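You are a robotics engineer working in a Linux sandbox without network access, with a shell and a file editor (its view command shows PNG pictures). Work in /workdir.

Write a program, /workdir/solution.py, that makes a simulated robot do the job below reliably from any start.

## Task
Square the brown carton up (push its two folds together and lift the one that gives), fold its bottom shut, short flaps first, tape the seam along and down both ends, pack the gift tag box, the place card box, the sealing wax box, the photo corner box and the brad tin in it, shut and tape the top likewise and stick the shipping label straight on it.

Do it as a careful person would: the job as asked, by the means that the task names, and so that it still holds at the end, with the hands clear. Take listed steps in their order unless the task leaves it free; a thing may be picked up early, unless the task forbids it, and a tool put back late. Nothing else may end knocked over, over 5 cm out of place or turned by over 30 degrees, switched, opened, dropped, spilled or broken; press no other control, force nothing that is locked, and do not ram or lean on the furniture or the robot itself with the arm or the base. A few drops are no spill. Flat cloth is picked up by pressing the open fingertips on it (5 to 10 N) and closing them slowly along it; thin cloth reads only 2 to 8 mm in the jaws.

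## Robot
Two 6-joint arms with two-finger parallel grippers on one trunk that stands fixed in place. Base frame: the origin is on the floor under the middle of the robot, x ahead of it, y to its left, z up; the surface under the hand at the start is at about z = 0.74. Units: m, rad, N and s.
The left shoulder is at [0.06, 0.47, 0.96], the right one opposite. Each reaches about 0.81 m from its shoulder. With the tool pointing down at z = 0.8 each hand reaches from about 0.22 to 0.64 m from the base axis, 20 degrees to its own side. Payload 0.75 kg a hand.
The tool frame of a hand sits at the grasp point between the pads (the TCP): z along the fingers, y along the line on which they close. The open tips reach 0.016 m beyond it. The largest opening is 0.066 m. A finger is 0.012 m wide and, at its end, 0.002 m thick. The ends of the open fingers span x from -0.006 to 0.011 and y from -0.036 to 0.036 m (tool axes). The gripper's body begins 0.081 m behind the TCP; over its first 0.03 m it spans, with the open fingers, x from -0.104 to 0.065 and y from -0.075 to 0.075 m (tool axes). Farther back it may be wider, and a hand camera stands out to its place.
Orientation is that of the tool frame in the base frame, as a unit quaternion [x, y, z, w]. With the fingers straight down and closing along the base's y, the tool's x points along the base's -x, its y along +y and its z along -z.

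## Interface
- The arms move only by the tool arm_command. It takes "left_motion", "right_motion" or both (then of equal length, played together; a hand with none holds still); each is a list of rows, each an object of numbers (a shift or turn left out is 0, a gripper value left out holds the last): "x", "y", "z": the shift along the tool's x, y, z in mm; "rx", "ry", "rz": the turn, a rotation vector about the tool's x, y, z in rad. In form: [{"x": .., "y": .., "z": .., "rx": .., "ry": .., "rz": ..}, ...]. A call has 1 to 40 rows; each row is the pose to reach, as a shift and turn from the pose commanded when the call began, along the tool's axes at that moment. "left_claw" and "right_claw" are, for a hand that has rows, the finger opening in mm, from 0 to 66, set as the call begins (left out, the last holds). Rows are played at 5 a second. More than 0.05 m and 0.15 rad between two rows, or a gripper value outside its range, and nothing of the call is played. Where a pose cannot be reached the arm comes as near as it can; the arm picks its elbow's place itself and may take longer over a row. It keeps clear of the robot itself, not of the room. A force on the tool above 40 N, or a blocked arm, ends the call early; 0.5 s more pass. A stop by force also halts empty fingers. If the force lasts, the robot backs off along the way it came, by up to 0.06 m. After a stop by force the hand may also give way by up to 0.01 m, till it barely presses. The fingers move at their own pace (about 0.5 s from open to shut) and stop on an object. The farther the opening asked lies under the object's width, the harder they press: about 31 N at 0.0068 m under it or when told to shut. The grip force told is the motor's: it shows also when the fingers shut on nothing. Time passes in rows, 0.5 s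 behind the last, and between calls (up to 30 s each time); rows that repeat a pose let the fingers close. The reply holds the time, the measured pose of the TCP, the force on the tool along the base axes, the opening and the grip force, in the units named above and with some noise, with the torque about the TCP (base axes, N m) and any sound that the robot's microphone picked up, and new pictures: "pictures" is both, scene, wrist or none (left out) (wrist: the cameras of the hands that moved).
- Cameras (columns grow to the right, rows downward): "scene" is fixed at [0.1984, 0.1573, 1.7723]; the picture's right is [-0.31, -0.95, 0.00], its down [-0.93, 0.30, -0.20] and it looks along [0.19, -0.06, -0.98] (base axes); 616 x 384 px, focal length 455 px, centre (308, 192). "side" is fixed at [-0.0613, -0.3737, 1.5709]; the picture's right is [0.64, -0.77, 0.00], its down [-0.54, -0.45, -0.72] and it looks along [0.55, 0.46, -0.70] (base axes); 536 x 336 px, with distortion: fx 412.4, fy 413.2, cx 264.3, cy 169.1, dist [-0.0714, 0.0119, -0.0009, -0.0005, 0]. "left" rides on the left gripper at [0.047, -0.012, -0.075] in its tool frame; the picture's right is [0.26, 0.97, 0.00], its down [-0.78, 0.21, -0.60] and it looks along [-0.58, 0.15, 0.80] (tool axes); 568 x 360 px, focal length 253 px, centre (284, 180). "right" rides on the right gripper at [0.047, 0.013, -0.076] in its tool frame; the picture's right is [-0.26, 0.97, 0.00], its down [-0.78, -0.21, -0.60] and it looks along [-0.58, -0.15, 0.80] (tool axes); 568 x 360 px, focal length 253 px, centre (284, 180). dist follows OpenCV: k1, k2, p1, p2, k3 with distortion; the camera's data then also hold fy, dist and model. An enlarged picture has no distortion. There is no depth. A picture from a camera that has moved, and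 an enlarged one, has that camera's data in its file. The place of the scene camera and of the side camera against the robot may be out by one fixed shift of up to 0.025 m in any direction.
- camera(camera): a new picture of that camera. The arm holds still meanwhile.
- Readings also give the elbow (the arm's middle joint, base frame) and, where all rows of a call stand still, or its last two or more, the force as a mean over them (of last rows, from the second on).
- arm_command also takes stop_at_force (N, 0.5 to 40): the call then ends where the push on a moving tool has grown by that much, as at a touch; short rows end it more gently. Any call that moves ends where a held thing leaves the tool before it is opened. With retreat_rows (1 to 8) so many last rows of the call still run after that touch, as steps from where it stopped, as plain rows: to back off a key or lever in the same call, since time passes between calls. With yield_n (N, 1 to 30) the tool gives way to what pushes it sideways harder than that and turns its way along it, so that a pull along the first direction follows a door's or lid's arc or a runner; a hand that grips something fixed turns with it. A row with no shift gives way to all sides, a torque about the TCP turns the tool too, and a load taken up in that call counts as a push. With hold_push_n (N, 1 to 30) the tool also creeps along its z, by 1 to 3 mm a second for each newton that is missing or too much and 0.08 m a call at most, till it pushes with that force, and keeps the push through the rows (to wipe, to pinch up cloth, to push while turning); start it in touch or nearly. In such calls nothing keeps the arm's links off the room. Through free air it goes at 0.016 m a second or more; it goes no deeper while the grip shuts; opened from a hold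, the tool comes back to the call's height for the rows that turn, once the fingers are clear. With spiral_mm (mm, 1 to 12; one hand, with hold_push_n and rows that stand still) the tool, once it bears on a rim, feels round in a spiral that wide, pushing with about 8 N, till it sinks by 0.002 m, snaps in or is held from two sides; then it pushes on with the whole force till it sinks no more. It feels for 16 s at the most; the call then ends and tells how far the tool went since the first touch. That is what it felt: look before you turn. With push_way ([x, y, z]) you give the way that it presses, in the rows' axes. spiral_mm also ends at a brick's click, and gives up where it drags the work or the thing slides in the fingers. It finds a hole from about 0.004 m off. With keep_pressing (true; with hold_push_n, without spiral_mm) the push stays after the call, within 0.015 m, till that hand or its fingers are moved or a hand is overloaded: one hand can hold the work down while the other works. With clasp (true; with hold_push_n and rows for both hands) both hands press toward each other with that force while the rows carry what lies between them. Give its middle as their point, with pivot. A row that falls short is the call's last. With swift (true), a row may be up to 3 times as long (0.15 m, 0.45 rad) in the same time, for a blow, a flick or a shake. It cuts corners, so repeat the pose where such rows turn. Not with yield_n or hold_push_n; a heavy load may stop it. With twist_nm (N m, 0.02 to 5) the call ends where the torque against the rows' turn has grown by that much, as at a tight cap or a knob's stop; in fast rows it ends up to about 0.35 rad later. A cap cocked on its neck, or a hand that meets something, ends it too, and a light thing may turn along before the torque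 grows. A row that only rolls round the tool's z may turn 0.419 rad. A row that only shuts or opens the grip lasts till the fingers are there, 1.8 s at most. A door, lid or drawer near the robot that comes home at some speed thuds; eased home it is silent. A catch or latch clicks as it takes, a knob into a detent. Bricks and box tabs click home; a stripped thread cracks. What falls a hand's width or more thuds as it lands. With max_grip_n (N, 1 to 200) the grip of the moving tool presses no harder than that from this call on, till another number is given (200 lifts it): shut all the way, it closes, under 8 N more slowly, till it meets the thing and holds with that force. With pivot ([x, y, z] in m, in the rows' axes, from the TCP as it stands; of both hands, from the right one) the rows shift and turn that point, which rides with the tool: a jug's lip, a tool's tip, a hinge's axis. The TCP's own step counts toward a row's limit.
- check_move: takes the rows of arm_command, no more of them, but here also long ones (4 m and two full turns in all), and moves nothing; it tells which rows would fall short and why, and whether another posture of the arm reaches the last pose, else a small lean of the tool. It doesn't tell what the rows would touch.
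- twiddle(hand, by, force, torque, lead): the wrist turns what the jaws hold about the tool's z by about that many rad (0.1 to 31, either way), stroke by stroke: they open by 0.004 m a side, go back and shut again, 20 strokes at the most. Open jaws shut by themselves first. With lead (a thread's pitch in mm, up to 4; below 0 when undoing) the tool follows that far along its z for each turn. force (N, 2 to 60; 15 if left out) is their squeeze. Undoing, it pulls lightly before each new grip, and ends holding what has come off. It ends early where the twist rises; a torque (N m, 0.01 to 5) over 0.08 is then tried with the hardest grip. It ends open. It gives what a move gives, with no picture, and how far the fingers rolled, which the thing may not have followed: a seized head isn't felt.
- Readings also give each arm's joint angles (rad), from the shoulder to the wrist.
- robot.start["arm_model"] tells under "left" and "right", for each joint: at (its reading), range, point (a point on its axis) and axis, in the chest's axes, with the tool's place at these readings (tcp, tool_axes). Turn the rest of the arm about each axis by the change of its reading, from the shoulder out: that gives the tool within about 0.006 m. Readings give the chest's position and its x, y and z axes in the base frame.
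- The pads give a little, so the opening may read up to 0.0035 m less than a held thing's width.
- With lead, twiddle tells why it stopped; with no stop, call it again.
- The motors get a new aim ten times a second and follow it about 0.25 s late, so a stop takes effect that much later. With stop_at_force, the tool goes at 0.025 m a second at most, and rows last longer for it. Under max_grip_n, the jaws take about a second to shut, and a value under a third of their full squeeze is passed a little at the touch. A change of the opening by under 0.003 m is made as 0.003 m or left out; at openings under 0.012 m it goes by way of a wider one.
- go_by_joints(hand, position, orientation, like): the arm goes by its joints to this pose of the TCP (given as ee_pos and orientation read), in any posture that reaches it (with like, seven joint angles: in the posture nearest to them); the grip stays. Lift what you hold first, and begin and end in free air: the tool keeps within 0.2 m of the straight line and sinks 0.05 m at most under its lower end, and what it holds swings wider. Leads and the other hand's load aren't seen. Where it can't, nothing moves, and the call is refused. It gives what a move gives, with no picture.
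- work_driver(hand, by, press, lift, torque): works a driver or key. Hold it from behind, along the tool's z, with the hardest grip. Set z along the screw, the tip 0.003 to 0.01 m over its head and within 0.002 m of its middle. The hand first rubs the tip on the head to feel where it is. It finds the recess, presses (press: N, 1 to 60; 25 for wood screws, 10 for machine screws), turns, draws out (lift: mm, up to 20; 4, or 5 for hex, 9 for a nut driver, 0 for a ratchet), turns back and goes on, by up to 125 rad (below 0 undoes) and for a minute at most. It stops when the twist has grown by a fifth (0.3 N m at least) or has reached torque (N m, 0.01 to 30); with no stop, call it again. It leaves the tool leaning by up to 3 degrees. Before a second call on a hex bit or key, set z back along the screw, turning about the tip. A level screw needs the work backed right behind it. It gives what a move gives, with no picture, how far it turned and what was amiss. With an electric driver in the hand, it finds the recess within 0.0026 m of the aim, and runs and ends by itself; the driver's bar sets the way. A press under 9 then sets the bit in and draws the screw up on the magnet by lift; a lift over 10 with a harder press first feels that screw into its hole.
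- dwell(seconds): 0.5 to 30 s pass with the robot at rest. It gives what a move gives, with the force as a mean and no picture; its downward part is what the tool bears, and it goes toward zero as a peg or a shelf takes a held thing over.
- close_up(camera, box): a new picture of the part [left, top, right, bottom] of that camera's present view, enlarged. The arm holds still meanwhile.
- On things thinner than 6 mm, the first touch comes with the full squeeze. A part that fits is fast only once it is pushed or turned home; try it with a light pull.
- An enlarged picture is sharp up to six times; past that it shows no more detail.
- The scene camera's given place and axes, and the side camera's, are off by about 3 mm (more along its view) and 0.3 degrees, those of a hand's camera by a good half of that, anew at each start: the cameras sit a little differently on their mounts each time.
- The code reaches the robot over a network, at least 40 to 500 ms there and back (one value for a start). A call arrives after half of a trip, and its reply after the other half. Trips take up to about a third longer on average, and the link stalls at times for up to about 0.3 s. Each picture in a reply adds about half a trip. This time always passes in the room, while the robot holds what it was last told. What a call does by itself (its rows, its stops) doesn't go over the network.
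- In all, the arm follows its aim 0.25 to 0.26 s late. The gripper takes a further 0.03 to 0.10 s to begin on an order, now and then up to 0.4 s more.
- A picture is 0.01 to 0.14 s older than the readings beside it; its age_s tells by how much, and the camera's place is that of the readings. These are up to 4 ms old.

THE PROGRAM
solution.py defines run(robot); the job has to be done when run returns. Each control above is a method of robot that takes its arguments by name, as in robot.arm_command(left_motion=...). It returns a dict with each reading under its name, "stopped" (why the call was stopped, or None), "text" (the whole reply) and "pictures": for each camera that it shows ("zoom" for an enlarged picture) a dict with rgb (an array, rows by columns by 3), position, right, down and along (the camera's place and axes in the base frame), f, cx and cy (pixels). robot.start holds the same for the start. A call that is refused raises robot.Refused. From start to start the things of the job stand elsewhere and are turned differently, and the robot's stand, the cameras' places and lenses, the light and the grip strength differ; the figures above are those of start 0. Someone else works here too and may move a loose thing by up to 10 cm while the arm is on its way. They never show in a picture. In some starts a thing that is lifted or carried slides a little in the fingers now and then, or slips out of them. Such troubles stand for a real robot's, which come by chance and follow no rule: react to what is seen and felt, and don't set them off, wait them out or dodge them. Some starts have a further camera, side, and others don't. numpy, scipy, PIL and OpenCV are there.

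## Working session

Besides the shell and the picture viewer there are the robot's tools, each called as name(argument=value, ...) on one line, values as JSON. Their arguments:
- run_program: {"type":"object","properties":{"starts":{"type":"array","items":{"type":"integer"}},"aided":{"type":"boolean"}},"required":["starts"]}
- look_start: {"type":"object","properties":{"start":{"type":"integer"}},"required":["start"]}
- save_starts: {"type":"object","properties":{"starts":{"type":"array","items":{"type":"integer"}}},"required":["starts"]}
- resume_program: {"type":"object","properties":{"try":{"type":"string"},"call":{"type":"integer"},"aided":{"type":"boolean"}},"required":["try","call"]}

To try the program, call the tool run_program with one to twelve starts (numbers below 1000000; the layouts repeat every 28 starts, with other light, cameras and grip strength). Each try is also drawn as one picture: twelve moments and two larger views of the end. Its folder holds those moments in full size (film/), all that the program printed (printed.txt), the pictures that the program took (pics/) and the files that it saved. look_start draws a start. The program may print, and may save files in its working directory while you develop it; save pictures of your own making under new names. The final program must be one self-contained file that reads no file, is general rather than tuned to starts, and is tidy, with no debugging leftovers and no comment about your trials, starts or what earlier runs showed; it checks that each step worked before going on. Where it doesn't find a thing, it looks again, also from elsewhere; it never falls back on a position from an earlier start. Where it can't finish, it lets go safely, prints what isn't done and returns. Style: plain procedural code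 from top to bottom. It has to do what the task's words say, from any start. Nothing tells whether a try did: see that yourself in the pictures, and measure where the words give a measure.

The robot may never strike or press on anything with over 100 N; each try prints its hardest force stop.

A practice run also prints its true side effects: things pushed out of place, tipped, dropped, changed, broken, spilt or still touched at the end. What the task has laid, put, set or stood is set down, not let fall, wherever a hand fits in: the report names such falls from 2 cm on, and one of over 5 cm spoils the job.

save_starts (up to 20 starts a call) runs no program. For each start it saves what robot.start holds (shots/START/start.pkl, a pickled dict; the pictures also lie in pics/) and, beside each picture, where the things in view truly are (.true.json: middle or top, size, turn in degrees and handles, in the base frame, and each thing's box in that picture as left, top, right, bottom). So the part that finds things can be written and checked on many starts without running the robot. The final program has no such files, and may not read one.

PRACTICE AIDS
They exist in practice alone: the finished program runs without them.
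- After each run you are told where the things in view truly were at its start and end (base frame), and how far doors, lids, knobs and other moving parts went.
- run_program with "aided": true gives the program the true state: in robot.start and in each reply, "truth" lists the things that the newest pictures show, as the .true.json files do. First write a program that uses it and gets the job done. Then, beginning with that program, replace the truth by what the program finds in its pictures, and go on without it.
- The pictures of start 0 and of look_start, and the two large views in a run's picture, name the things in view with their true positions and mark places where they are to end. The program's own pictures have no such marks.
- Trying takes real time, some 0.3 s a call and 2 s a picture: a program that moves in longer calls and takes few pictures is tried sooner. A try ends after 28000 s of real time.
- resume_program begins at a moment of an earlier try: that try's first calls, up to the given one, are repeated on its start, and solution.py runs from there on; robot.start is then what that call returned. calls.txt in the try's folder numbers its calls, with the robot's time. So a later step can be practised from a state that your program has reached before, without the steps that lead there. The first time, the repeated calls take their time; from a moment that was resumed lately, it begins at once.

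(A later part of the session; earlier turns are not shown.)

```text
FAILED pack pack Failed the sealing wax box is not to be seen ['pack:2362', 'search_thing:2655', 'search_thing:2303']
FAILED pack let_go Failed a joint of the left arm would come to its end ['let_go:2520', 'put_thing_down:2269', 'go:444']
FAILED pack let_go Failed a joint of the left arm would come to its end ['let_go:2519', 'rise:1248', 'go:444']
FAILED pack let_go Failed a joint of the left arm would come to its end ['let_go:2519', 'rise:1248', 'go:444']
FAILED pack pack Failed the sealing wax box is not to be seen ['pack:2362', 'search_thing:2655', 'search_thing:2303']
FAILED pack let_go Failed a joint of the left arm would come to its end ['let_go:2520', 'put_thing_down:2269', 'go:444']
FAILED pack let_go Failed a joint of the left arm would come to its end ['let_go:2519', 'rise:1248', 'go:444']
FAILED pack let_go Failed a joint of the left arm would come to its end ['let_go:2519', 'rise:1248', 'go:444']

start 141: the program ran to its end; ended at 1376 s after 849 calls; force stops 0; side effects: none; picture: runs/166_start141/film.png
truly, at the start (base frame, m): brown carton middle [0.418, 0.033, 0.742], turned -77.0 degrees; gift tag box middle [0.518, 0.333, 0.759], turned -92.0 degrees; brown carton inside top [0.377, 0.023, 0.818], turned -77.0 degrees; place card box middle [0.52, 0.243, 0.76], turned -86.0 degrees; sealing wax box middle [0.383, 0.33, 0.757], turned -86.0 degrees; photo corner box middle [0.41, 0.241, 0.758], turned -92.0 degrees; brad tin middle [0.33, 0.239, 0.756], turned -89.0 degrees; shipping label middle [0.352, -0.47, 0.815], turned -78.0 degrees; order tray middle [0.434, 0.286, 0.745], turned -89.0 degrees; brown carton back bottom flap middle [0.368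, -0.133, 0.751], turned to 0.0 degrees (shut 90.0, open 0.0); brown carton back wall middle [0.452, -0.113, 0.751], turned to 178.0 degrees (shut 90.0, open 0.0); brown carton front bottom flap middle [0.334, 0.013, 0.742], turned to 0.0 degrees (shut 90.0, open 0.0); brown carton left bottom flap middle [0.33, 0.048, 0.748], turned to 0.0 degrees (shut 90.0, open 0.0); teal t-shirt middle [0.631, 0.523, 0.776], its own corners (two of the hem, then the upper outer ends) [[0.635, 0.444, 0.745], [0.627, 0.516, 0.745], [0.729, 0.572, 0.745], [0.554, 0.468, 0.745]], the middle of its top edge [0.654, 0.607, 0.749], 20% lying open; brown carton left wall middle [0.41, 0.067, 0.748], turned to 2.0 degrees (shut 90.0, open 0.0); brown carton back top flap middle [0.536, -0.094, 0.751], turned to 0.0 degrees (shut 90.0, open 0.0)
truly, at the end (base frame, m): brown carton middle [0.392, 0.077, 0.79], turned -21.0 degrees; gift tag box middle [0.336, -0.005, 0.76], turned 160.0 degrees; brown carton inside top [0.364, 0.006, 0.748], turned -21.0 degrees; place card box middle [0.361, -0.003, 0.787], turned 161.0 degrees; sealing wax box middle [0.387, -0.016, 0.758], turned 161.0 degrees; photo corner box middle [0.373, 0.024, 0.815], turned 163.0 degrees; brad tin middle [0.354, -0.032, 0.813], turned 164.0 degrees; shipping label middle [0.359, -0.014, 0.84], turned -112.0 degrees; label feeder middle [0.377, -0.465, 0.777], turned -78.0 degrees; checked napkin middle [0.609, -0.634, 0.76], its own corners [[0.537, -0.585, 0.741], [0.578, -0.693, 0.741], [0.577, -0.67, 0.778], [0.665, -0.513, 0.743]], 22% lying open
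truly, parts that move: brown carton back bottom flap turns from 90 (shut) to 0 (open) degrees: 0 at the start, -1.5 to 90.4 on the way, 90 at the end; brown carton back wall turns from 90 (shut) to 0 (open) degrees: 178 at the start, 56.1 to 178 on the way, 92.6 at the end; brown carton front bottom flap turns from 90 (shut) to 0 (open) degrees: 0 at the start, -1.4 to 90.4 on the way, 90 at the end; brown carton left bottom flap turns from 90 (shut) to 0 (open) degrees: 0 at the start, 0 to 160.3 on the way, 89.7 at the end; brown carton left wall turns from 90 (shut) to 0 (open) degrees: 2 at the start, 2 to 123.9 on the way, 87.4 at the end; brown carton back top flap turns from 90 (shut) to 0 (open) degrees: 0 at the start, -1.8 to 90.4 on the way, 90.4 at the end; brown carton front top flap turns from 90 (shut) to 0 (open) degrees: 0 at the start, -0.1 to 90.4 on the way, 90.4 at the end; brown carton left top flap turns from 90 (shut) to 0 (open) degrees: 0 at the start, 0 to 162.2 on the way, 93.8 at the end
DONE []

start 142: the program ran to its end; ended at 1254 s after 825 calls; force stops 0; side effects: none; picture: runs/166_start142/film.png
truly, at the start (base frame, m): brown carton middle [0.413, 0.141, 0.742], turned -96.0 degrees; gift tag box middle [0.502, 0.438, 0.759], turned -91.0 degrees; brown carton inside top [0.371, 0.145, 0.818], turned -96.0 degrees; place card box middle [0.505, 0.349, 0.76], turned -85.0 degrees; sealing wax box middle [0.367, 0.433, 0.757], turned -85.0 degrees; photo corner box middle [0.395, 0.344, 0.758], turned -91.0 degrees; brad tin middle [0.315, 0.341, 0.756], turned -88.0 degrees; shipping label middle [0.409, -0.374, 0.815], turned -106.0 degrees; brown carton back bottom flap middle [0.312, 0.001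, 0.751], turned to 0.0 degrees (shut 90.0, open 0.0); brown carton back wall middle [0.398, -0.008, 0.751], turned to 178.0 degrees (shut 90.0, open 0.0); brown carton front bottom flap middle [0.327, 0.15, 0.742], turned to 0.0 degrees (shut 90.0, open 0.0); brown carton left bottom flap middle [0.334, 0.184, 0.748], turned to 0.0 degrees (shut 90.0, open 0.0); brown carton back top flap middle [0.484, -0.017, 0.751], turned to 0.0 degrees (shut 90.0, open 0.0); brown carton left wall middle [0.416, 0.176, 0.748], turned to 2.0 degrees (shut 90.0, open 0.0); order tray middle [0.419, 0.39, 0.745], turned -88.0 degrees; brown carton front top flap middle [0.499, 0.133, 0.742], turned to 0.0 degrees (shut 90.0, open 0.0)
truly, at the end (base frame, m): brown carton middle [0.392, 0.139, 0.79], turned -21.0 degrees; gift tag box middle [0.339, 0.061, 0.76], turned 160.0 degrees; brown carton inside top [0.364, 0.067, 0.748], turned -21.0 degrees; place card box middle [0.363, 0.063, 0.787], turned 162.0 degrees; sealing wax box middle [0.389, 0.044, 0.758], turned 160.0 degrees; brad tin middle [0.36, 0.028, 0.812], turned 164.0 degrees; shipping label middle [0.359, 0.05, 0.84], turned -111.0 degrees; label feeder middle [0.434, -0.381, 0.777], turned -106.0 degrees
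truly, parts that move: brown carton back bottom flap turns from 90 (shut) to 0 (open) degrees: 0 at the start, -1.5 to 90.6 on the way, 90 at the end; brown carton back wall turns from 90 (shut) to 0 (open) degrees: 178 at the start, 53.7 to 178 on the way, 92.6 at the end; brown carton front bottom flap turns from 90 (shut) to 0 (open) degrees: 0 at the start, -1.4 to 90.6 on the way, 90 at the end; brown carton left bottom flap turns from 90 (shut) to 0 (open) degrees: 0 at the start, 0 to 159.7 on the way, 89.7 at the end; brown carton back top flap turns from 90 (shut) to 0 (open) degrees: 0 at the start, -0.2 to 90.5 on the way, 90.4 at the end; brown carton left wall turns from 90 (shut) to 0 (open) degrees: 2 at the start, 2 to 126.3 on the way, 87.4 at the end; brown carton front top flap turns from 90 (shut) to 0 (open) degrees: 0 at the start, 0 to 90.5 on the way, 90.5 at the end; brown carton left top flap turns from 90 (shut) to 0 (open) degrees: 0 at the start, 0 to 165.3 on the way, 95.8 at the end
DONE []

start 143: the program ran to its end; ended at 1486 s after 917 calls; force stops 1, the hardest at 40 N; side effects: none; picture: runs/166_start143/film.png
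truly, at the start (base frame, m): gift tag box middle [0.52, 0.437, 0.759], turned -92.0 degrees; brown carton inside top [0.343, 0.118, 0.818], turned -77.0 degrees; place card box middle [0.522, 0.347, 0.76], turned -86.0 degrees; sealing wax box middle [0.385, 0.434, 0.757], turned -86.0 degrees; photo corner box middle [0.412, 0.344, 0.758], turned -92.0 degrees; brad tin middle [0.332, 0.342, 0.756], turned -89.0 degrees; shipping label middle [0.397, -0.362, 0.815], turned -98.0 degrees; brown carton back bottom flap middle [0.334, -0.038, 0.751], turned to 0.0 degrees (shut 90.0, open 0.0); brown carton front bottom flap middle [0.3, 0.108, 0.742], turned to 0.0 degrees (shut 90.0, open 0.0); brown carton back wall middle [0.418, -0.018, 0.751], turned to 178.0 degrees (shut 90.0, open 0.0); brown carton left bottom flap middle [0.296, 0.143, 0.748], turned to 0.0 degrees (shut 90.0, open 0.0); brown carton left wall middle [0.376, 0.162, 0.748], turned to 2.0 degrees (shut 90.0, open 0.0); order tray middle [0.436, 0.39, 0.745], turned -89.0 degrees; brown carton back top flap middle [0.502, 0.002, 0.751], turned to 0.0 degrees (shut 90.0, open 0.0); brown carton front top flap middle [0.468, 0.148, 0.742], turned to 0.0 degrees (shut 90.0, open 0.0); blue tape gun middle [0.41, -0.184, 0.769], turned -11.0 degrees
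truly, at the end (base frame, m): gift tag box middle [0.331, 0.053, 0.76], turned 161.0 degrees; brown carton inside top [0.358, 0.062, 0.748], turned -21.0 degrees; place card box middle [0.355, 0.054, 0.787], turned 162.0 degrees; sealing wax box middle [0.384, 0.038, 0.758], turned -18.0 degrees; photo corner box middle [0.368, 0.081, 0.815], turned 161.0 degrees; brad tin middle [0.352, 0.025, 0.812], turned 165.0 degrees; shipping label middle [0.353, 0.047, 0.84], turned -111.0 degrees
truly, parts that move: brown carton back bottom flap turns from 90 (shut) to 0 (open) degrees: 0 at the start, -1.5 to 90.6 on the way, 90 at the end; brown carton front bottom flap turns from 90 (shut) to 0 (open) degrees: 0 at the start, -1.4 to 90.6 on the way, 90 at the end; brown carton back wall turns from 90 (shut) to 0 (open) degrees: 178 at the start, 56 to 178 on the way, 92.6 at the end; brown carton left bottom flap turns from 90 (shut) to 0 (open) degrees: 0 at the start, 0 to 159.3 on the way, 89.7 at the end; brown carton left wall turns from 90 (shut) to 0 (open) degrees: 2 at the start, 2 to 124 on the way, 87.4 at the end; brown carton back top flap turns from 90 (shut) to 0 (open) degrees: 0 at the start, -0.7 to 90.5 on the way, 90.4 at the end; brown carton front top flap turns from 90 (shut) to 0 (open) degrees: 0 at the start, -0.6 to 90.5 on the way, 90.5 at the end; brown carton left top flap turns from 90 (shut) to 0 (open) degrees: 0 at the start, 0 to 167.9 on the way, 96.2 at the end
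FAILED stand_on_top stand_on_top Failed something is in the way beside the carton ['stand_on_top:1501', 'turn_over:1460']
FAILED lay_strip3 lay_strip Failed stopped in row 1 (right hand): the force on the tool passed its limit at 40 N (t ['lay_strip:2169', 'pick_gun:1912', 'jaws:554', 'play:2604', 'play:403', 'carry_on:416']
DONE []
```

```bash
cd /workdir && ls runs | tail -20 && ./sm 166 200 | head -80
```

```text
162_start124
162_start125
162_start126
162_start127
162_start128
162_start129
162_start130
162_start139
166_start131
166_start132
166_start133
166_start134
166_start135
166_start136
166_start137
166_start138
166_start140
166_start141
166_start142
166_start143
166_start131 0 116 38 118 128 49 130 102 279 91 128 64 125 135 0 -> end
   pack@434: 952 FAILED pack pack Failed the left hand cannot reach into the carton ['pack:2373', 'pack_one:2335', 'carry_over:2324']
   end@944: 1570 DONE []
166_start132 0 53 34 86 120 38 116 94 182 81 117 77 116 135 0 -> end
   end@851: 1310 DONE []
166_start133 0 53 36 86 123 57 111 95 142 86 110 60 113 122 0 -> end
   lay_strip@147: 325 heard: thud
   lay_strip@147: 325 grip 52 F22 seat [-0.1 -0.  98.7 19.7] w23.2 roller [-355   -4 -156]
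   lay_strip@147: 330 grip 54 F23 seat [ 7.7  0.  70.7 29.5] w22.6 roller [-250   21  -70]
   lay_strip@147: 336 grip 56 F23 seat [10.  -0.  75.7 30.8] w22.6 roller [-279   39  -92]
   end@846: 1254 DONE []
166_start134 0 54 36 83 118 62 121 95 165 88 115 61 116 122 0 -> end
   end@834: 1298 DONE []
166_start135 0 59 40 104 139 68 133 103 181 87 133 85 132 135 0 -> end
   end@865: 1467 DONE []
166_start136 0 122 41 103 136 46 135 105 175 100 136 66 134 143 0 -> end
   end@854: 1514 DONE []
166_start137 0 54 36 109 122 43 119 92 254 88 239 78 120 123 0 -> end
   pack@392: 819 FAILED pack pack Failed the left hand cannot reach into the carton ['pack:2373', 'pack_one:2335', 'carry_over:2324']
   lay_strip3@618: 1090 taped scene 162 [0.462 0.385]
   end@1001: 1537 DONE []
166_start138 0 63 38 95 115 56 117 95 -> pack
   pack@396: 760 FAILED pack pack Failed a joint of the left arm would come to its end ['pack:2370', 'bring_back:2282', 'put_thing_down:2269', 'go:444']
   pack@396: 764 FAILED pack let_go Failed a joint of the left arm would come to its end ['let_go:2520', 'put_thing_down:2269', 'go:444']
   pack@396: 767 FAILED pack let_go Failed a joint of the left arm would come to its end ['let_go:2520', 'put_thing_down:2269', 'go:444']
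   pack@396: 771 FAILED pack let_go Failed a joint of the left arm would come to its end ['let_go:2520', 'put_thing_down:2269', 'go:444']
   pack@396: 775 FAILED pack pack Failed the sealing wax box is not to be seen ['pack:2362', 'search_thing:2655', 'search_thing:2303']
   pack@396: 796 FAILED pack let_go Failed a joint of the left arm would come to its end ['let_go:2520', 'put_thing_down:2269', 'go:444']
   pack@396: 799 FAILED pack let_go Failed a joint of the left arm would come to its end ['let_go:2520', 'put_thing_down:2269', 'go:444']
   pack@396: 802 FAILED pack let_go Failed a joint of the left arm would come to its end ['let_go:2520', 'put_thing_down:2269', 'go:444']
   pack@396: 806 FAILED pack pack Failed the sealing wax box is not to be seen ['pack:2362', 'search_thing:2655', 'search_thing:2303']
   pack@396: 827 FAILED pack let_go Failed a joint of the left arm would come to its end ['let_go:2520', 'put_thing_down:2269', 'go:444']
   ...
166_start140 0 85 71 125 134 69 132 101 -> pack
   stand_on_top@98: 175 FAILED stand_on_top stand_on_top Failed something is in the way beside the carton ['stand_on_top:1501', 'turn_over:1460']
   pack@444: 1042 STOP go_by_joints (left hand): the held thing left the tool9] F[0 0 2] r [ 263 -696 1017] F[ 0  0 -1]
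   pack@444: 1080 FAILED pack pack Failed a joint of the left arm would come to its end ['pack:2370', 'bring_back:2282', 'put_thing_down:2269', 'go:444']
   pack@444: 1081 FAILED pack let_go Failed a joint of the left arm would come to its end ['let_go:2519', 'rise:1248', 'go:444']
   pack@444: 1081 FAILED pack let_go Failed a joint of the left arm would come to its end ['let_go:2519', 'rise:1248', 'go:444']
   pack@444: 1081 FAILED pack let_go Failed a joint of the left arm would come to its end ['let_go:2519', 'rise:1248', 'go:444']
   pack@444: 1092 FAILED pack pack Failed the sealing wax box is not to be seen ['pack:2362', 'search_thing:2655', 'search_thing:2303']
   pack@444: 1125 FAILED pack let_go Failed a joint of the left arm would come to its end ['let_go:2520', 'put_thing_down:2269', 'go:444']
   pack@444: 1125 FAILED pack let_go Failed a joint of the left arm would come to its end ['let_go:2519', 'rise:1248', 'go:444']
   pack@444: 1125 FAILED pack let_go Failed a joint of the left arm would come to its end ['let_go:2519', 'rise:1248', 'go:444']
   ...
166_start141 0 59 38 89 129 64 128 99 175 81 125 66 124 132 0 -> end
   end@848: 1374 DONE []
166_start142 0 54 37 83 116 42 116 96 154 83 113 61 114 123 0 -> end
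   end@822: 1253 DONE []
166_start143 0 66 155 92 120 59 122 96 168 88 141 65 120 129 0 -> end
   stand_on_top@87: 192 FAILED stand_on_top stand_on_top Failed something is in the way beside the carton ['stand_on_top:1501', 'turn_over:1460']
   lay_strip3@615: 1044 STOP in row 1 (right hand): the force on the tool passed its limit at 40 l [ 257  699 1014] F[-2 -1 -1] r [ 376 -217  744] F[-1  0  5]
   lay_strip3@615: 1045 FAILED lay_strip3 lay_strip Failed in row 1 (right hand): the force on the tool passed its limit at 40 N (t ['lay_strip:2169', 'pick_gun:1912', 'jaws:554', 'play:2604', 'play:403', 'carry_on:416'
   end@916: 1485 DONE []
```

```bash
cd /workdir && cat src/p8_packing.py | head -330
```

```text
# ------------------------------------------------------------------ packing

# The things are stacked in the middle, where the short flaps don't reach when they are creased. For each: its place along
# and across the carton, the height of its underside when let go, how far from its middle it is held, and the hand's least tilt.
STACK = {'gift tag box': (-0.023, 0.012, 0.759, 0.025, 22), 'sealing wax box': (0.031, 0.009, 0.761, 0.028, 22),
         'place card box': (-0.003, 0.005, 0.783, 0.027, 10), 'photo corner box': (-0.002, -0.022, 0.811, 0.02, 0),
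         'brad tin': (-0.002, 0.035, 0.811, 0, 0)}
OVER_UNDERSIDE, OVER_FLAPS = 0.008, 0.945


def opening_for(name):
    return min(0.066, ITEMS[name][1] + 0.016)


def grasping_way(name, off, tilts, lifted):
    """The left hand comes down on a thing, so far beyond its middle and as little tilted as can be, and lifts it to this height."""
    spot = SPOT[name]
    turns = (0, -25, 25, -50, 50, -75, 75) if name == 'brad tin' else spot[2] + np.array([0, -180, 180])
    ways = [[tip(np.r_[spot[:2], z + OVER_UNDERSIDE] + off * heading(turn), tool(turn, tilt))
             for z in (TRAY_FLOOR + 0.08, TRAY_FLOOR, lifted)] for tilt in tilts for turn in sorted(turns, key=abs)]
    return choose('left', ways, opening_for(name), (name, 'tray', 'table'), 0.04)


def picking_way(name):
    off, least = STACK[name][3:]
    return grasping_way(name, off, range(least, 31, 4), OVER_FLAPS)


def packing_way(spot, name, picking):
    """The left hand, tilted as in picking a thing up if the carton has room for that, lowers it in, shifts it and sets it down."""
    along, across, z, off, _ = STACK[name]
    tilt = min(22, np.arccos(np.clip(-picking[0][2, 2], -1, 1)) / DEG)
    return [tip(at(spot, shift, across + off, level + OVER_UNDERSIDE), tool(spot[2] - 90, tilt))
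            for shift, level in ((0, OVER_FLAPS), (0, z + 0.03), (along, z + 0.022), (along, z))]


def make_room(names):
    """See that the carton stands where the left hand reaches into it, but is not in its way at the things."""
    pickings = {name: picking_way(name) for name in names}
    hands = np.vstack([apply(way[1], hand_points('left', 0.066)) for way in pickings.values()])

    def margins(spot):
        return ([ease('left', packing_way(spot, name, way)[::3])[0] for name, way in pickings.items()]
                + [4 * floor_room(spot), 2 * (spot[0] - STATE['mat'][0] + 0.18), 0.25 - 0.005 * abs(spot[2] - 90),
                   5 * distance(hands, spot, LENGTH / 2, BREADTH / 2, 0.915) - 0.02, spare('left', drag_way([spot]), 0.04, ('carton',))])

    now = min(margins(SPOT['carton'][:3]))
    if now < 0.03:
        starts = [(x, SPOT['tray'][1] - y, turn) for x in (0.36, 0.4) for y in (0.23, 0.26, 0.29, 0.32, 0.36) for turn in (75, 90, 105)]
        goal = best_plan(margins, starts, [0.02, 0.02, 6])
        if min(margins(goal)) < 0.035 and len(names) > 1:
            make_room(names[:-1])
        elif min(margins(goal)) > now + 0.015:
            drag_to(goal)


def holds(name):
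    return abs(width('left') - ITEMS[name][1] + 0.001) < 0.005


def pick_up(name, way):
    """Tells whether the left hand has lifted the thing."""
    over, down, up = STATE['picking'] = way
    approach('left', way, opening_for(name))
    if not still_in_view(name, 'left'):
        return False
    go(0.015, left=down)
    settle('left')
    if not blocked('left'):
        jaws(left=0)
    if holds(name):
        go(0.02, left=up)
    if not holds(name):
        jaws(left=opening_for(name))
        go(left=up)
        return False
    del BLOCKS[name]
    ARM['left']['held'] = apply(inverse(down) @ placed(SPOT[name]), shape_of(name)[0][0][1])
    return True


def put_thing_down():
    name = STATE['to pack'][0]
    over, down, up = STATE['picking']
    approach('left', [up, down])
    go(0.015, left=down)
    ARM['left']['held'] = np.zeros((0, 3))
    jaws(left=opening_for(name))
    go(left=up)
    remember(name, SPOT[name])


def bring_back(name):
    """Fetch a thing that has got too far off to be packed from there, and set it down where it first lay."""
    way = grasping_way(name, 0, (35, 45, 55), 0.8)
    if pick_up(name, way):
        back = placed(STATE['first spots'][name], 0.004) @ inverse(placed(SPOT[name]))
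        STATE['picking'], SPOT[name] = [back @ T for T in way], STATE['first spots'][name]
        put_thing_down()


def search_thing(name):
    """Find a thing to pack that may have fallen, however it has come to rest."""
    def best(pictures, guess, reach):
        fits = {}
        for REST[name] in ITEM_RESTS:
            fits[REST[name]] = fit(name, pictures, guess, reach, 180)
        REST[name] = max(fits, key=lambda rest: fits[rest][2])
        return fits[REST[name]][:2]

    first = STATE['first spots'][name]
    for step in None, (0, 0), (0, -0.1), (0.1, 0), (-0.1, 0), tuple(see_carton()[:2] - first[:2]):
        spot = best([look_down(first[:2] + step) if step else look_at(around(first, 0.25), 0)], first, 0.3)[0]
        BLOCKS[name] = [part_of(spot, 0, 0, 0.05, 0.05, 0.85)]
        near = look_down(spot)
        park()
        spot, match = best([look_at(around(spot, 0.1), 0), near], spot, 0.05)
        if match > 0.22:
            return remember(name, spot)
    raise Failed(f'the {name} is not to be seen')


def topple(name):
    """Push over a thing that stands on its side or end, to where there is room for it."""
    (spot, a, b, top), skip = BLOCKS[name][0], (name, 'tray', 'table')
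    middle = np.r_[spot[:2], top - 0.009]

    def worth(way):
        fallen = corners((-a, 0, a), way * (b + np.linspace(0, top - TRAY_FLOOR, 5)), (TRAY_FLOOR,))
        free = min(clearance(apply(placed(spot), fallen), skip), clearance(middle[None] - way * (b + 0.02) * heading(spot[2] + 90), skip))
        return min(free, 0.005) + 0.002 * way * np.sign((STATE['first spots'][name] - spot)[:2] @ heading(spot[2] + 90)[:2]) + 0.001 * way

    toward = max((1, -1), key=worth) * heading(spot[2] + 90)
    nudge('left', middle - (b + 0.015) * toward, 0.05 * toward, name)


def carry_over(way):
    """Bring a thing over the carton, so high that it clears the flaps even if it hangs from the fingers."""
    start = ease('left', way)[1]
    if start is None:
        raise Failed('the left hand cannot reach into the carton')
    for q in ARM['left']['q'], start:
        travel('left', q - [0, 0.16, 0, 0, 0, 0])
    return start


def pack_one(name):
    """Put one thing into the carton. Tells whether it got there."""
    if not pick_up(name, picking_way(name)):
        return False
    over, *down = way = packing_way(see_carton(), name, STATE['picking'])
    start = carry_over(way)
    if not holds(name):
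        ARM['left']['held'] = np.zeros((0, 3))
        return False
    if not still_there(0.016):
        raise Failed('the carton has been moved')
    hop('left', start)
    go(0.015, left=down[:-1])
    settle('left')
    if not blocked('left'):
        go(0.01, left=down[-1])
    if holds(name) and actual('left')[2, 3] - down[-1][2, 3] > 0.018:
        raise Failed(f'the {name} does not go down into the carton')
    ARM['left']['held'] = np.zeros((0, 3))
    jaws(left=min(0.066, ITEMS[name][1] + 0.008))
    go(0.015, left=[shifted(down[-1], 0.045 * Z), over])
    return True


def pack():
    left = STATE.setdefault('to pack', list(STACK))
    STATE.setdefault('first spots', dict(SPOT))
    for _ in range(len(left) + 8):
        park()
        name, before = left[0], STATE.get('tried')
        STATE['tried'] = name
        if name == before:
            search_thing(name)
        else:
            look_for(name, swing=88)
        if distance(np.r_[SPOT[name][:2], TABLE][None], *BLOCKS['carton'][0]) < -0.015:
            del BLOCKS[left.pop(0)]
        elif 'label' not in REST[name]:
            topple(name)
        elif ease('left', picking_way(name))[0] < -0.03:
            bring_back(name)
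        else:
            make_room(left)
            if pack_one(name):
                left.pop(0)
        if not left:
            park()
            return see_carton()
    raise Failed(f'the {left[0]} could not be packed')


# ------------------------------------------------------------------ the label

def pinching(spot, z, turn, tilt, roll=0, back=0.0):
    """The right hand's fingertips above and below the near right corner of a label at this spot and height."""
    corner = apply(placed(spot, z), [-0.048 - 0.002 * (turn > 80), -0.022, 0])
    return tip(corner - back * heading(spot[2] + turn), tool(spot[2] + turn, tilt, roll - 90))


def label_place(spot):
    return np.r_[at(spot, 0, -0.015, 0)[:2], spot[2] - 180]


def laying_way(place, turn, flip):
    """The label comes down with its hanging end held up, and is levelled as it lands. Then the open fingers are drawn off it."""
    return [pinching(place, on_top(place, 0, 0, up)[2], turn, 65, flip + roll, back) for up, roll, back in
            ((0.12, 0, 0), (0.08, -25, 0), (0.045, -20, 0), (0.025, -10, 0), (0.008, 0, 0), (0.012, 0, 0.05), (0.1, 0, 0.06))]


def dab(spot, along, across):
    """The left hand's fingertips on the label."""
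    return tip(on_top(spot, along, across - 0.015, 0.002), tool(-80, 40))


def peeling_ways(spot):
    """Ways to pinch the label and draw it off its feeder, by the fingers' angle to its length, the hand's roll and its tilt."""
    drawn = np.r_[spot[:2] + 0.02 * heading(spot[2])[:2], spot[2]]
    stations = (spot, 0.1, 0.035), (spot, 0, 0.032), (spot, 0, 0), (spot, 0.02, 0), (drawn, 0.06, 0), (drawn, 0.2, 0)
    turns = [turn for turn in (65, 75) if room('right', laying_way(label_place(SPOT['carton']), turn, 0), 0.012, ('carton',)) > 0.012]
    return {(turn, flip, tilt): [pinching(place, LABEL_HEIGHT + up, turn, tilt, flip, back) for place, up, back in stations]
            for flip in (0, 180) for turn in turns + [85] for tilt in (70, 65, 60)}


def label_on_feeder():
    picture = look_at(around(SPOT['label'], 0.1, LABEL_HEIGHT), 0)
    face = corners(np.arange(-0.05, 0.05, 0.005), np.arange(-0.03, 0.03, 0.005), (LABEL_HEIGHT,))
    return sample(picture, share(picture, 'white'), apply(placed(SPOT['label']), face)).mean() > 0.5


def peel_label():
    """Take the label off its feeder. Gives the angle between the fingers and the label's length, and the hand's roll."""
    for _ in range(4):
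        look_for('label')
        spot = SPOT['label']
        ways = peeling_ways(spot)
        tried = STATE.setdefault('pinches tried', [])
        way = choose('right', [way for key, way in ways.items() if key[:2] not in tried[-1:]], 0.02, ('feeder',), 0.22)
        tried.append(next(key[:2] for key, option in ways.items() if option is way))
        approach('right', way, 0.02)
        go(0.02, right=way[1])
        settle('right')
        if blocked('right'):
            raise Failed('something is in the way beside the label')
        look_for('label', reach=0.03, swing=8)
        if apart(SPOT['label'], spot) > 0.008:
            go(right=way[0])
        else:
            go(0.008, right=way[2])
            settle('right')
            jaws(right=0)
            go(0.01, right=way[3:])
            if not label_on_feeder():
                hanging = corners((-0.057, 0.057), (-0.038, 0.038), (-0.03, 0))
                ARM['right']['held'] = apply(inverse(way[2]) @ placed(spot, LABEL_HEIGHT), hanging)
                return tried[-1]
        park('right')
    raise Failed('the label could not be taken')


def lay_label(turn, flip):
    """Lay the label on the carton. The left hand holds it there while the right one lets go."""
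    spot = see_carton()
    over, *down, out, away = way = laying_way(label_place(spot), turn, flip)
    approach('right', way)
    if not still_there(0.03):
        raise Failed('the carton has been moved')
    expect_carton('upright', spot)
    go(0.02, right=down[0])
    settle('right')
    ARM['right']['held'] = np.zeros((0, 3))
    try:
        go(0.006, right=down[1:])
        hold = dab(spot, -0.025, 0.015)
        approach('left', [shifted(hold, 0.06 * Z + 0.04 * Y), hold], 0)
        press('left', hold, 8)
    finally:
        jaws(right=0.012)
    go(0.005, right=out)
    go(right=away)
    hop('right', ARM['right']['q'] - [0.6, 0.1, 0, 0, 0, 0])
    park('right')
    rise('left', by=0.02)


def smooth_label():
    """Press the label down from its middle outward."""
    spot = SPOT['carton']
    if gap(aim('left'), dab(spot, 0, 0))[0] > 0.08:
        spot = see_carton()
        approach('left', [shifted(dab(spot, 0, 0), up * Z) for up in (0.06, 0)], 0)
    for along, across in [(0, 0)] + [(along, across) for along in (-0.022, 0.022, -0.046, 0.046) for across in (0.026, -0.026)]:
        press('left', dab(spot, along, across), 6)
        rise('left', by=0.02)
    rise('left', by=0.06)
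    park()


def stick_label():
    """The carton is first turned so that the hand that lays the label keeps clear of the trunk."""
    if 'pinch' not in STATE:
        see_carton()
        swing_to(np.r_[max(PLACE['taping'][0], 0.39), PLACE['taping'][1], 165])
        STATE['pinch'] = peel_label()
    if len(ARM['right']['held']):
        lay_label(*STATE['pinch'])
    smooth_label()
    place = label_place(see_carton())
    seen, match = find('stuck label', look_at(around(place, 0.12, 0.85), 0), place, 0.04, 24)
    if match < LABEL_MATCH or abs(seen[2] - place[2]) > 5:
        STATE['doubts'].append('the label does not seem to be straight on the carton')
```

```bash
cd /workdir && cat src/p9_run.py && cat src/p2_motion.py
```

```text
# ------------------------------------------------------------------ the job

STEPS = [(calibrate, 'calibrating'), (look_round, 'finding the things'), (square_up, 'squaring the carton up'),
         (stand_on_top, 'standing it on its top'), (fold_shut, 'folding its bottom shut'), (lay_strip, 'taping its bottom from one end'),
         (turn_round, 'turning it round'), (lay_strip, 'taping its bottom from the other end'), (stand_upright, 'standing it upright'),
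         (pack, 'packing it'), (fold_shut, 'folding its top shut'), (lay_strip, 'taping its top from one end'),
         (turn_round, 'turning it round'), (lay_strip, 'taping its top from the other end'), (stick_label, 'sticking the label on'),
         (tidy_gun, 'putting the tape gun back')]


def let_go():
    """After a mishap: stop pressing, put down what the hands hold, and take them away."""
    for hand in SIDE:
        push(hand, np.zeros(3))
        halted(hand)
    for hand in 'right', 'left':
        if len(ARM[hand]['held']) and hand == 'left':
            rise(hand, by=max(0.02, OVER_FLAPS + 0.07 - aim(hand)[2, 3]))
            put_thing_down()
        elif len(ARM[hand]['held']):
            rise(hand, by=0.06)
            if 'pinch' not in STATE:
                put_gun_back()
        elif gap(aim(hand), forward(hand, HOME))[0] > 0.05:
            if width(hand) > ARM[hand]['opening'] + 0.004:
                jaws(**{hand: min(width(hand) + 0.02, 0.066)})
            rise(hand, by=np.clip(1 - aim(hand)[2, 3], 0.02, 0.14))
        park(hand)


def attempt(step):
    """Do a step. Gives the reason if it fails."""
    try:
        step()
    except Exception as why:
        return str(why) or type(why).__name__


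def run(robot):
    begin(robot)
    for number, (step, _) in enumerate(STEPS):
        for _ in range(6):
            trouble = attempt(step)
            if not trouble:
                break
            for _ in range(3):
                if not attempt(let_go):
                    break
        else:
            print(f'Stopped, as {trouble}. Not done: ' + ', '.join(name for _, name in STEPS[number:]) + '.')
            break
    for doubt in STATE['doubts']:
        print(f'Perhaps not done: {doubt}.')


# ------------------------------------------------------------------ the arms

STATE = {}      # the robot, its newest readings and the scene camera
ARM = {}        # for each hand: calibration, aim, command and what it bears
BLOCKS = {}     # for each thing, the boxes that the hands keep clear of

HOME = np.array([-0.85, -0.3, 2.0, 0.0, 1.25, 0.0])
STIFFNESS = np.array([110, 106, 150, 30, 60, 20.])
# A joint's lag in degrees: constant, per N m of weight, friction, and friction per N m.
LAG = np.array([[0.05, 0, 0.15, 0], [0.2, 0.1, 0.5, 0.068], [0.15, 0.025, 0.4, 0.016],
                [0, 0.2, 0.2, 0], [0, 0.2, 0.22, 0], [0, 0, 0.25, 0]])
LAG_SPREAD = np.array([[0.1, 0, 0.05, 0], [0.2, 0.06, 0.1, 0.015], [0.2, 0.04, 0.1, 0.01],
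                       [0.15, 0.2, 0.08, 0], [0.15, 0.2, 0.08, 0], [0.2, 0, 0.1, 0]])
FINGERTIP = np.array([0, 0, 0.016])
NO_FORCE = (FINGERTIP, np.zeros(3))


def call(control, **arguments):
    reply = getattr(STATE['robot'], control)(**arguments)
    STATE['readings'].update(reply)
    return reply


def joints(hand):
    return np.delete(STATE['readings'][hand + '_joint angles'], 2)


def width(hand):
    return STATE['readings'][hand + '_width']


def actual(hand):
    """Where the tool truly is: the joint readings, put right by the calibration."""
    return forward(hand, joints(hand) + ARM[hand]['offset'])


def fingertip(hand):
    return apply(actual(hand), FINGERTIP)


def aim(hand):
    return forward(hand, ARM[hand]['q'])


def begin(robot):
    STATE.update(robot=robot, readings=dict(robot.start), doubts=[])
    for hand in SIDE:
        q = joints(hand)
        ARM[hand] = dict(offset=np.zeros(6), q=q, way=np.zeros(6), bias=np.zeros(6), lag=LAG.copy(), seen=[],
                         command=nominal(hand, q), load=NO_FORCE, push=NO_FORCE, held=np.zeros((0, 3)), opening=0.066)
    BLOCKS['table'] = [((0.9, 0, 0), 0.8, 2.0, TABLE)]
    BLOCKS['trunk'] = [((-0.2, 0, 0), 0.37, 0.62, 0.833)] + [((*s[:2], 0), 0.075, 0.075, 1.0) for s in SHOULDER.values()]


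def distance(points, spot, a, b, top):
    """The least distance of the points from a box that stands at a spot, with this half length, half width and top."""
    p = (points - [spot[0], spot[1], top]) @ rot(Z, spot[2] * DEG)
    d = np.c_[np.abs(p[:, 0]) - a, np.abs(p[:, 1]) - b, p[:, 2]]
    return (np.linalg.norm(np.maximum(d, 0), axis=1) + np.minimum(d.max(1), 0)).min()


def clearance(points, skip=()):
    """The least distance of the points from the known things."""
    return min(distance(points, *box) for name, boxes in BLOCKS.items() if name not in skip for box in boxes)


def room(hand, poses, opening=None, skip=()):
    """The least clearance of a hand, with what it holds, over these poses."""
    points = np.vstack([hand_points(hand, ARM[hand]['opening'] if opening is None else opening), ARM[hand]['held']])
    return clearance(np.vstack([apply(T, points) for T in poses]), skip)


def sag(hand, way):
    """How far the fingertips sink for each metre that they are held back while pushing this way."""
    points, axes, T = links(hand, ARM[hand]['q'])
    levers = np.cross(axes, apply(T, FINGERTIP) - points)
    give = levers.T @ (levers @ way / STIFFNESS)
    return give[2] / (give @ way)


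def torques(hand, q):
    """The joint torques from the arm's own weight, and those from what the hand bears and pushes."""
    points, axes, T = links(hand, q)

    def of(p, force):
        return np.einsum('ij,ij->i', np.cross(p - points, force), axes)

    own = (of(points[0] + 0.7 * (points[2] - points[0]), -7.8 * Z) * [1, 1, 0, 0, 0, 0]
           + of((points[2] + points[3]) / 2, -10.9 * Z) * [1, 1, 1, 0, 0, 0] + of(apply(T, [-0.013, 0, -0.115]), -11 * Z))
    return own, sum(of(apply(T, p), -force) for p, force in (ARM[hand]['load'], ARM[hand]['push']))


def lag_terms(hand):
    arm = ARM[hand]
    own, outer = torques(hand, arm['q'])
    return np.c_[np.ones(6), own, -arm['way'], -arm['way'] * np.abs(own + outer)], outer / STIFFNESS


def command_for(hand, q):
    """Take q as the new aim and give the joint angles to ask for, allowing for sag, friction and pushing."""
    arm = ARM[hand]
    arm['way'] = np.clip(arm['way'] + (q - arm['q']) / (0.25 * DEG), -1, 1)
    arm['q'] = q
    terms, give = lag_terms(hand)
    return q - arm['offset'] - (terms * arm['lag']).sum(1) * DEG - give + arm['bias']


def learn_lag(hand, before, asked):
    """Refit the lag of the joints that have just made a free move."""
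    arm = ARM[hand]
    if arm['push'][1].any():
        return
    q = joints(hand)
    terms, give = lag_terms(hand)
    error = (q - asked - give) / DEG
    usable = (np.abs(q - before) > 0.7 * DEG) & (np.abs(arm['way']) > 0.99) & (np.abs(error - (terms * arm['lag']).sum(1)) < 1.5)
    usable[[3, 5]] &= abs(q[4]) > 0.3
    arm['seen'] = arm['seen'][-99:] + [(terms * usable[:, None], error * usable)]
    weight = 4 * 0.97 ** np.arange(len(arm['seen']))[::-1]
    for j in range(6):
        A = np.array([t[j] for t, _ in arm['seen']])
        left = (np.array([e[j] for _, e in arm['seen']]) - A @ LAG[j]) * weight
        A = A * LAG_SPREAD[j] * weight[:, None]
        arm['lag'][j] = LAG[j] + LAG_SPREAD[j] * np.linalg.solve(A.T @ A + np.eye(4), A.T @ left)


def push(hand, force, at=FINGERTIP):
    """From the next move on, the hand presses with this force at this point of the tool."""
    ARM[hand]['push'] = (np.asarray(at, float), np.asarray(force, float))


def hop(hand, q, last_resort=False):
    """Go to these joint angles in one move by the joints."""
    arm = ARM[hand]
    kept, before = dict(arm), joints(hand)
    arm['bias'] = np.zeros(6)
    asked = np.clip(command_for(hand, q), LIMITS[:, 0] + 0.01, LIMITS[:, 1] - 0.01)
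    T = nominal(hand, asked)
    try:
        reply = call('go_by_joints', hand=hand, position=T[:3, 3].tolist(), like=np.insert(asked, 2, 0).tolist(),
                     orientation=Rotation.from_matrix(T[:3, :3]).as_quat().tolist())
    except STATE['robot'].Refused:
        arm.update(kept)
        if np.abs(q - arm['q']).max() < 0.3:
            if last_resort:
                raise Failed(f'the {hand} arm found no way') from None
            return play({hand: np.linspace(arm['q'], q, 5)[1:]})
        hop(hand, (arm['q'] + q) / 2, last_resort)
        return hop(hand, q, last_resort)
    arm['command'] = T
    if reply['stopped']:
        halted(hand)
        if 'held thing' not in reply['stopped']:
            raise Failed(reply['stopped'])
        return hop(hand, q, last_resort)
    learn_lag(hand, before, asked)


def halted(hand):
    """After a stop, the aim is where the arm has come to."""
    q = joints(hand)
    ARM[hand].update(q=q + ARM[hand]['offset'], way=np.zeros(6), command=nominal(hand, q))


def travel(hand, goal, skip=()):
    """Go to these joint angles through free air, raising the arm on the way as far as it needs."""
    start = ARM[hand]['q']
    ways = []
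    for lift in (0, 0.15, 0.3, 0.5, 0.7):
        up = np.array([0, lift, 0, 0, 0, 0])
        stops = [start, start - up, goal - up, goal] if lift else [start, goal]
        path = np.vstack([np.linspace(a, b, int(np.abs(b - a).max() / 0.08) + 2) for a, b in zip(stops, stops[1:])])
        free = room(hand, [forward(hand, q) for q in path], skip=skip)
        ways.append((free - 0.01 * lift, stops))
        if free > min(0.04, room(hand, [aim(hand), forward(hand, goal)], skip=skip) - 0.004):
            break
    stops = max(ways, key=lambda way: way[0])[1]
    for a, b in zip(stops, stops[1:]):
        for q in np.linspace(a, b, int(np.abs(b - a).max() / 1.8) + 2)[1:]:
            hop(hand, q)


def play(paths, hold=0, **options):
    """Follow joint paths of equal length by rows, with one hand or both."""
    paths = {hand: list(path) + [path[-1]] * hold for hand, path in paths.items()}
    before = {hand: joints(hand) for hand in paths}
    rows = {hand: [ARM[hand]['command']] for hand in paths}
    count = len(next(iter(paths.values())))
    for i in range(count):
        asked = {hand: command_for(hand, path[i]) for hand, path in paths.items()}
        ends = {hand: nominal(hand, q) for hand, q in asked.items()}
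        n = 1 + int(max(np.max(np.divide(gap(rows[hand][-1], T), (0.048, 0.145))) for hand, T in ends.items()))
        for hand, T in ends.items():
            rows[hand] += [between(rows[hand][-1], T, (k + 1) / n) for k in range(n)]
    for first in range(1, len(next(iter(rows.values()))), 40):
        motions = {}
        for hand in paths:
            steps = [inverse(ARM[hand]['command']) @ T for T in rows[hand][first:first + 40]]
            motions[hand + '_motion'] = [dict(zip(('x', 'y', 'z', 'rx', 'ry', 'rz'),
                                                  np.r_[1000 * D[:3, 3], turn_of(D[:3, :3])].tolist())) for D in steps]
        reply = call('arm_command', **motions, **options)
        for hand in paths:
            ARM[hand]['command'] = rows[hand][first:first + 40][-1]
        STATE['sounds'] = STATE.get('sounds', '') + ' '.join(s for s in reply['text'].split('\n') if s.startswith('heard'))
        if reply['stopped'] or 'short by' in reply['text']:
            return carry_on(paths, reply['stopped'], options)
    for hand in paths:
        learn_lag(hand, before[hand], asked[hand])


def carry_on(paths, stopped, options):
    """After a call has ended early: give up if a hand met something, else take up the paths again."""
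    for hand in paths:
        halted(hand)
    if stopped and 'held thing' not in stopped:
        for hand in paths:
            push(hand, np.zeros(3))
            hop(hand, ARM[hand]['q'], True)
        raise Failed(stopped)
    apart = sum(np.array([np.add(*gap(aim(hand), forward(hand, q))) for q in path]) for hand, path in paths.items())
    nearest_row = min(int(np.argmin(apart)) + 1, len(apart) - 1)
    for hand, path in paths.items():
        hop(hand, path[nearest_row], True)
    if nearest_row + 1 < len(apart):
        play({hand: path[nearest_row + 1:] for hand, path in paths.items()}, **options)


def trace(starts, ways, step=0.03, turn=0.1):
    """Joint paths, in time with each other, along straight lines through the poses of each hand."""
    count = max(len(way) for way in ways.values())
    ways = {hand: [forward(hand, starts[hand])] + list(way) + [way[-1]] * (count - len(way)) for hand, way in ways.items()}
    paths = {hand: [starts[hand]] for hand in ways}
    for i in range(count):
        n = 1 + int(max(np.max(np.divide(gap(way[i], way[i + 1]), (step, turn))) for way in ways.values()) - 1e-3)
        for hand, way in ways.items():
            for k in range(n):
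                paths[hand].append(nearest(hand, between(way[i], way[i + 1], (k + 1) / n), paths[hand][-1]))
    return {hand: np.array(path[1:]) for hand, path in paths.items()}


def go(step=0.03, turn=0.1, hold=0, **ways):
    """Move the named hands along straight lines to a pose, or through a list of poses."""
    ways = {hand: [way] if isinstance(way, np.ndarray) else way for hand, way in ways.items()}
    paths = trace({hand: ARM[hand]['q'] for hand in ways}, ways, step, turn)
    for hand, path in paths.items():
        if min(slack(q - ARM[hand]['offset']) for q in path) < 0:
            raise Failed(f'a joint of the {hand} arm would come to its end')
    play(paths, hold)


def together(stations):
    """Turn a list of {hand: pose} into {hand: list of poses}."""
    return {hand: [station[hand] for station in stations] for hand in stations[0]}


def ease(hand, way):
    """The best posture to begin this way in, and how well the arm gets through it: below 0, it doesn't."""
    stretch = 6 * (0.598 - max(np.linalg.norm(wrist_of(T) - SHOULDER[hand]) for T in way))
    options = []
    for start in postures(hand, way[0]):
        try:
            path = trace({hand: start}, {hand: way}, 0.06, 0.25)[hand]
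        except Failed:
            break
        score = min(min(slack(q - ARM[hand]['offset']) for q in path) - 0.04, np.abs(path[:, 4]).min() - 0.15, stretch, 0.25)
        options.append((score - 0.003 * np.abs(start - ARM[hand]['q']).max(), start))
    return max(options, key=lambda option: option[0], default=(min(stretch, -0.04), None))


def spare(hand, way, opening=None, skip=()):
    """How much a hand has to spare on this way, in its joints and in room: below 0, it doesn't get through."""
    return min(ease(hand, way)[0], 8 * room(hand, way, opening, skip))


def choose(hand, ways, opening=None, skip=(), enough=0.08):
    """The first of these ways that the hand has enough to spare on, else the best of them."""
    rated = []
    for way in ways:
        rated.append((spare(hand, way, opening, skip), way))
        if rated[-1][0] >= enough:
            break
    return max(rated, key=lambda option: option[0])[1]


def best_plan(margins, starts, steps):
    """The values that leave the most to spare in all the margins, searched from the best of the starts."""
    def tightness(x):
        return np.log(np.exp(-np.clip(margins(x), -2, 2) / 0.02).sum())

    start = np.array(min(starts, key=tightness), float)
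    simplex = start + np.vstack([np.zeros(len(steps)), np.diag(steps)])
    return minimize(tightness, start, method='Nelder-Mead', options=dict(initial_simplex=simplex, maxfev=25 * len(steps))).x


def approach(hand, way, opening=None, skip=()):
    """Travel to the first of these poses, in a posture from which the others can be reached."""
    start = ease(hand, way)[1]
    if start is None:
        raise Failed(f'the {hand} hand cannot reach {np.round(way[0][:3, 3], 2)}')
    travel(hand, start, skip)
    if opening is not None:
        jaws(**{hand: opening})


def blocked(hand):
    """Whether the hand has come to rest on something on its way down."""
    return actual(hand)[2, 3] - aim(hand)[2, 3] > 0.009


def settle(*hands):
    """Take out what is left between aim and actual place."""
    for _ in range(3):
        off = [hand for hand in hands if gap(actual(hand), aim(hand))[0] > 0.0015 and not blocked(hand)]
        if not off:
            return
        for hand in off:
            arm = ARM[hand]
            error = arm['q'] - joints(hand) - arm['offset']
            error = np.clip(error, -DEG, DEG) * (np.abs(error) > 0.1 * DEG)
            arm['bias'] = arm['bias'] + error
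            arm['way'] = np.where(error != 0, np.sign(error), arm['way'])
        play({hand: [ARM[hand]['q']] for hand in off})


def let_down(step, **goals):
    """Come down to these poses; the last few millimetres by the shoulders alone, which stop the most exactly.

    A hand that hardly follows has come to rest on something, and is not pressed on it."""
    def lower(hand, by):
        ARM[hand]['bias'] = ARM[hand]['bias'] + np.eye(6)[1] * by / np.linalg.norm((goals[hand][:3, 3] - SHOULDER[hand])[:2])

    def over(hand):
        return (fingertip(hand) - apply(goals[hand], FINGERTIP))[2]

    for hand in goals:
        lower(hand, -0.003)
    go(step, **goals)
    high = list(goals)
    for _ in range(3):
        steps = {hand: min(over(hand), 0.005) for hand in high if 0.0006 < over(hand) < 0.008}
        if not steps:
            return
        before = {hand: over(hand) for hand in steps}
        for hand, by in steps.items():
            lower(hand, by)
        play({hand: [ARM[hand]['q']] for hand in steps})
        for hand, by in steps.items():
            if by > 0.002 and before[hand] - over(hand) < 0.3 * by:
                lower(hand, -by)
                high.remove(hand)


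def jaws(**openings):
    """Set the named hands' openings, in m."""
    for hand, opening in openings.items():
        ARM[hand]['opening'] = opening
    play({hand: [ARM[hand]['q']] for hand in openings}, 2, **{hand + '_claw': 1000 * w for hand, w in openings.items()})


def park(*hands):
    for hand in hands or SIDE:
        if np.abs(ARM[hand]['q'] - HOME).max() > 0.01:
            travel(hand, HOME)
```

```bash
cd /workdir && ./lg 166_start138 "pack@" 220 | head -40; echo ------; ./lg 166_start140 "pack@" 220 | head -60
```

```text
------
```

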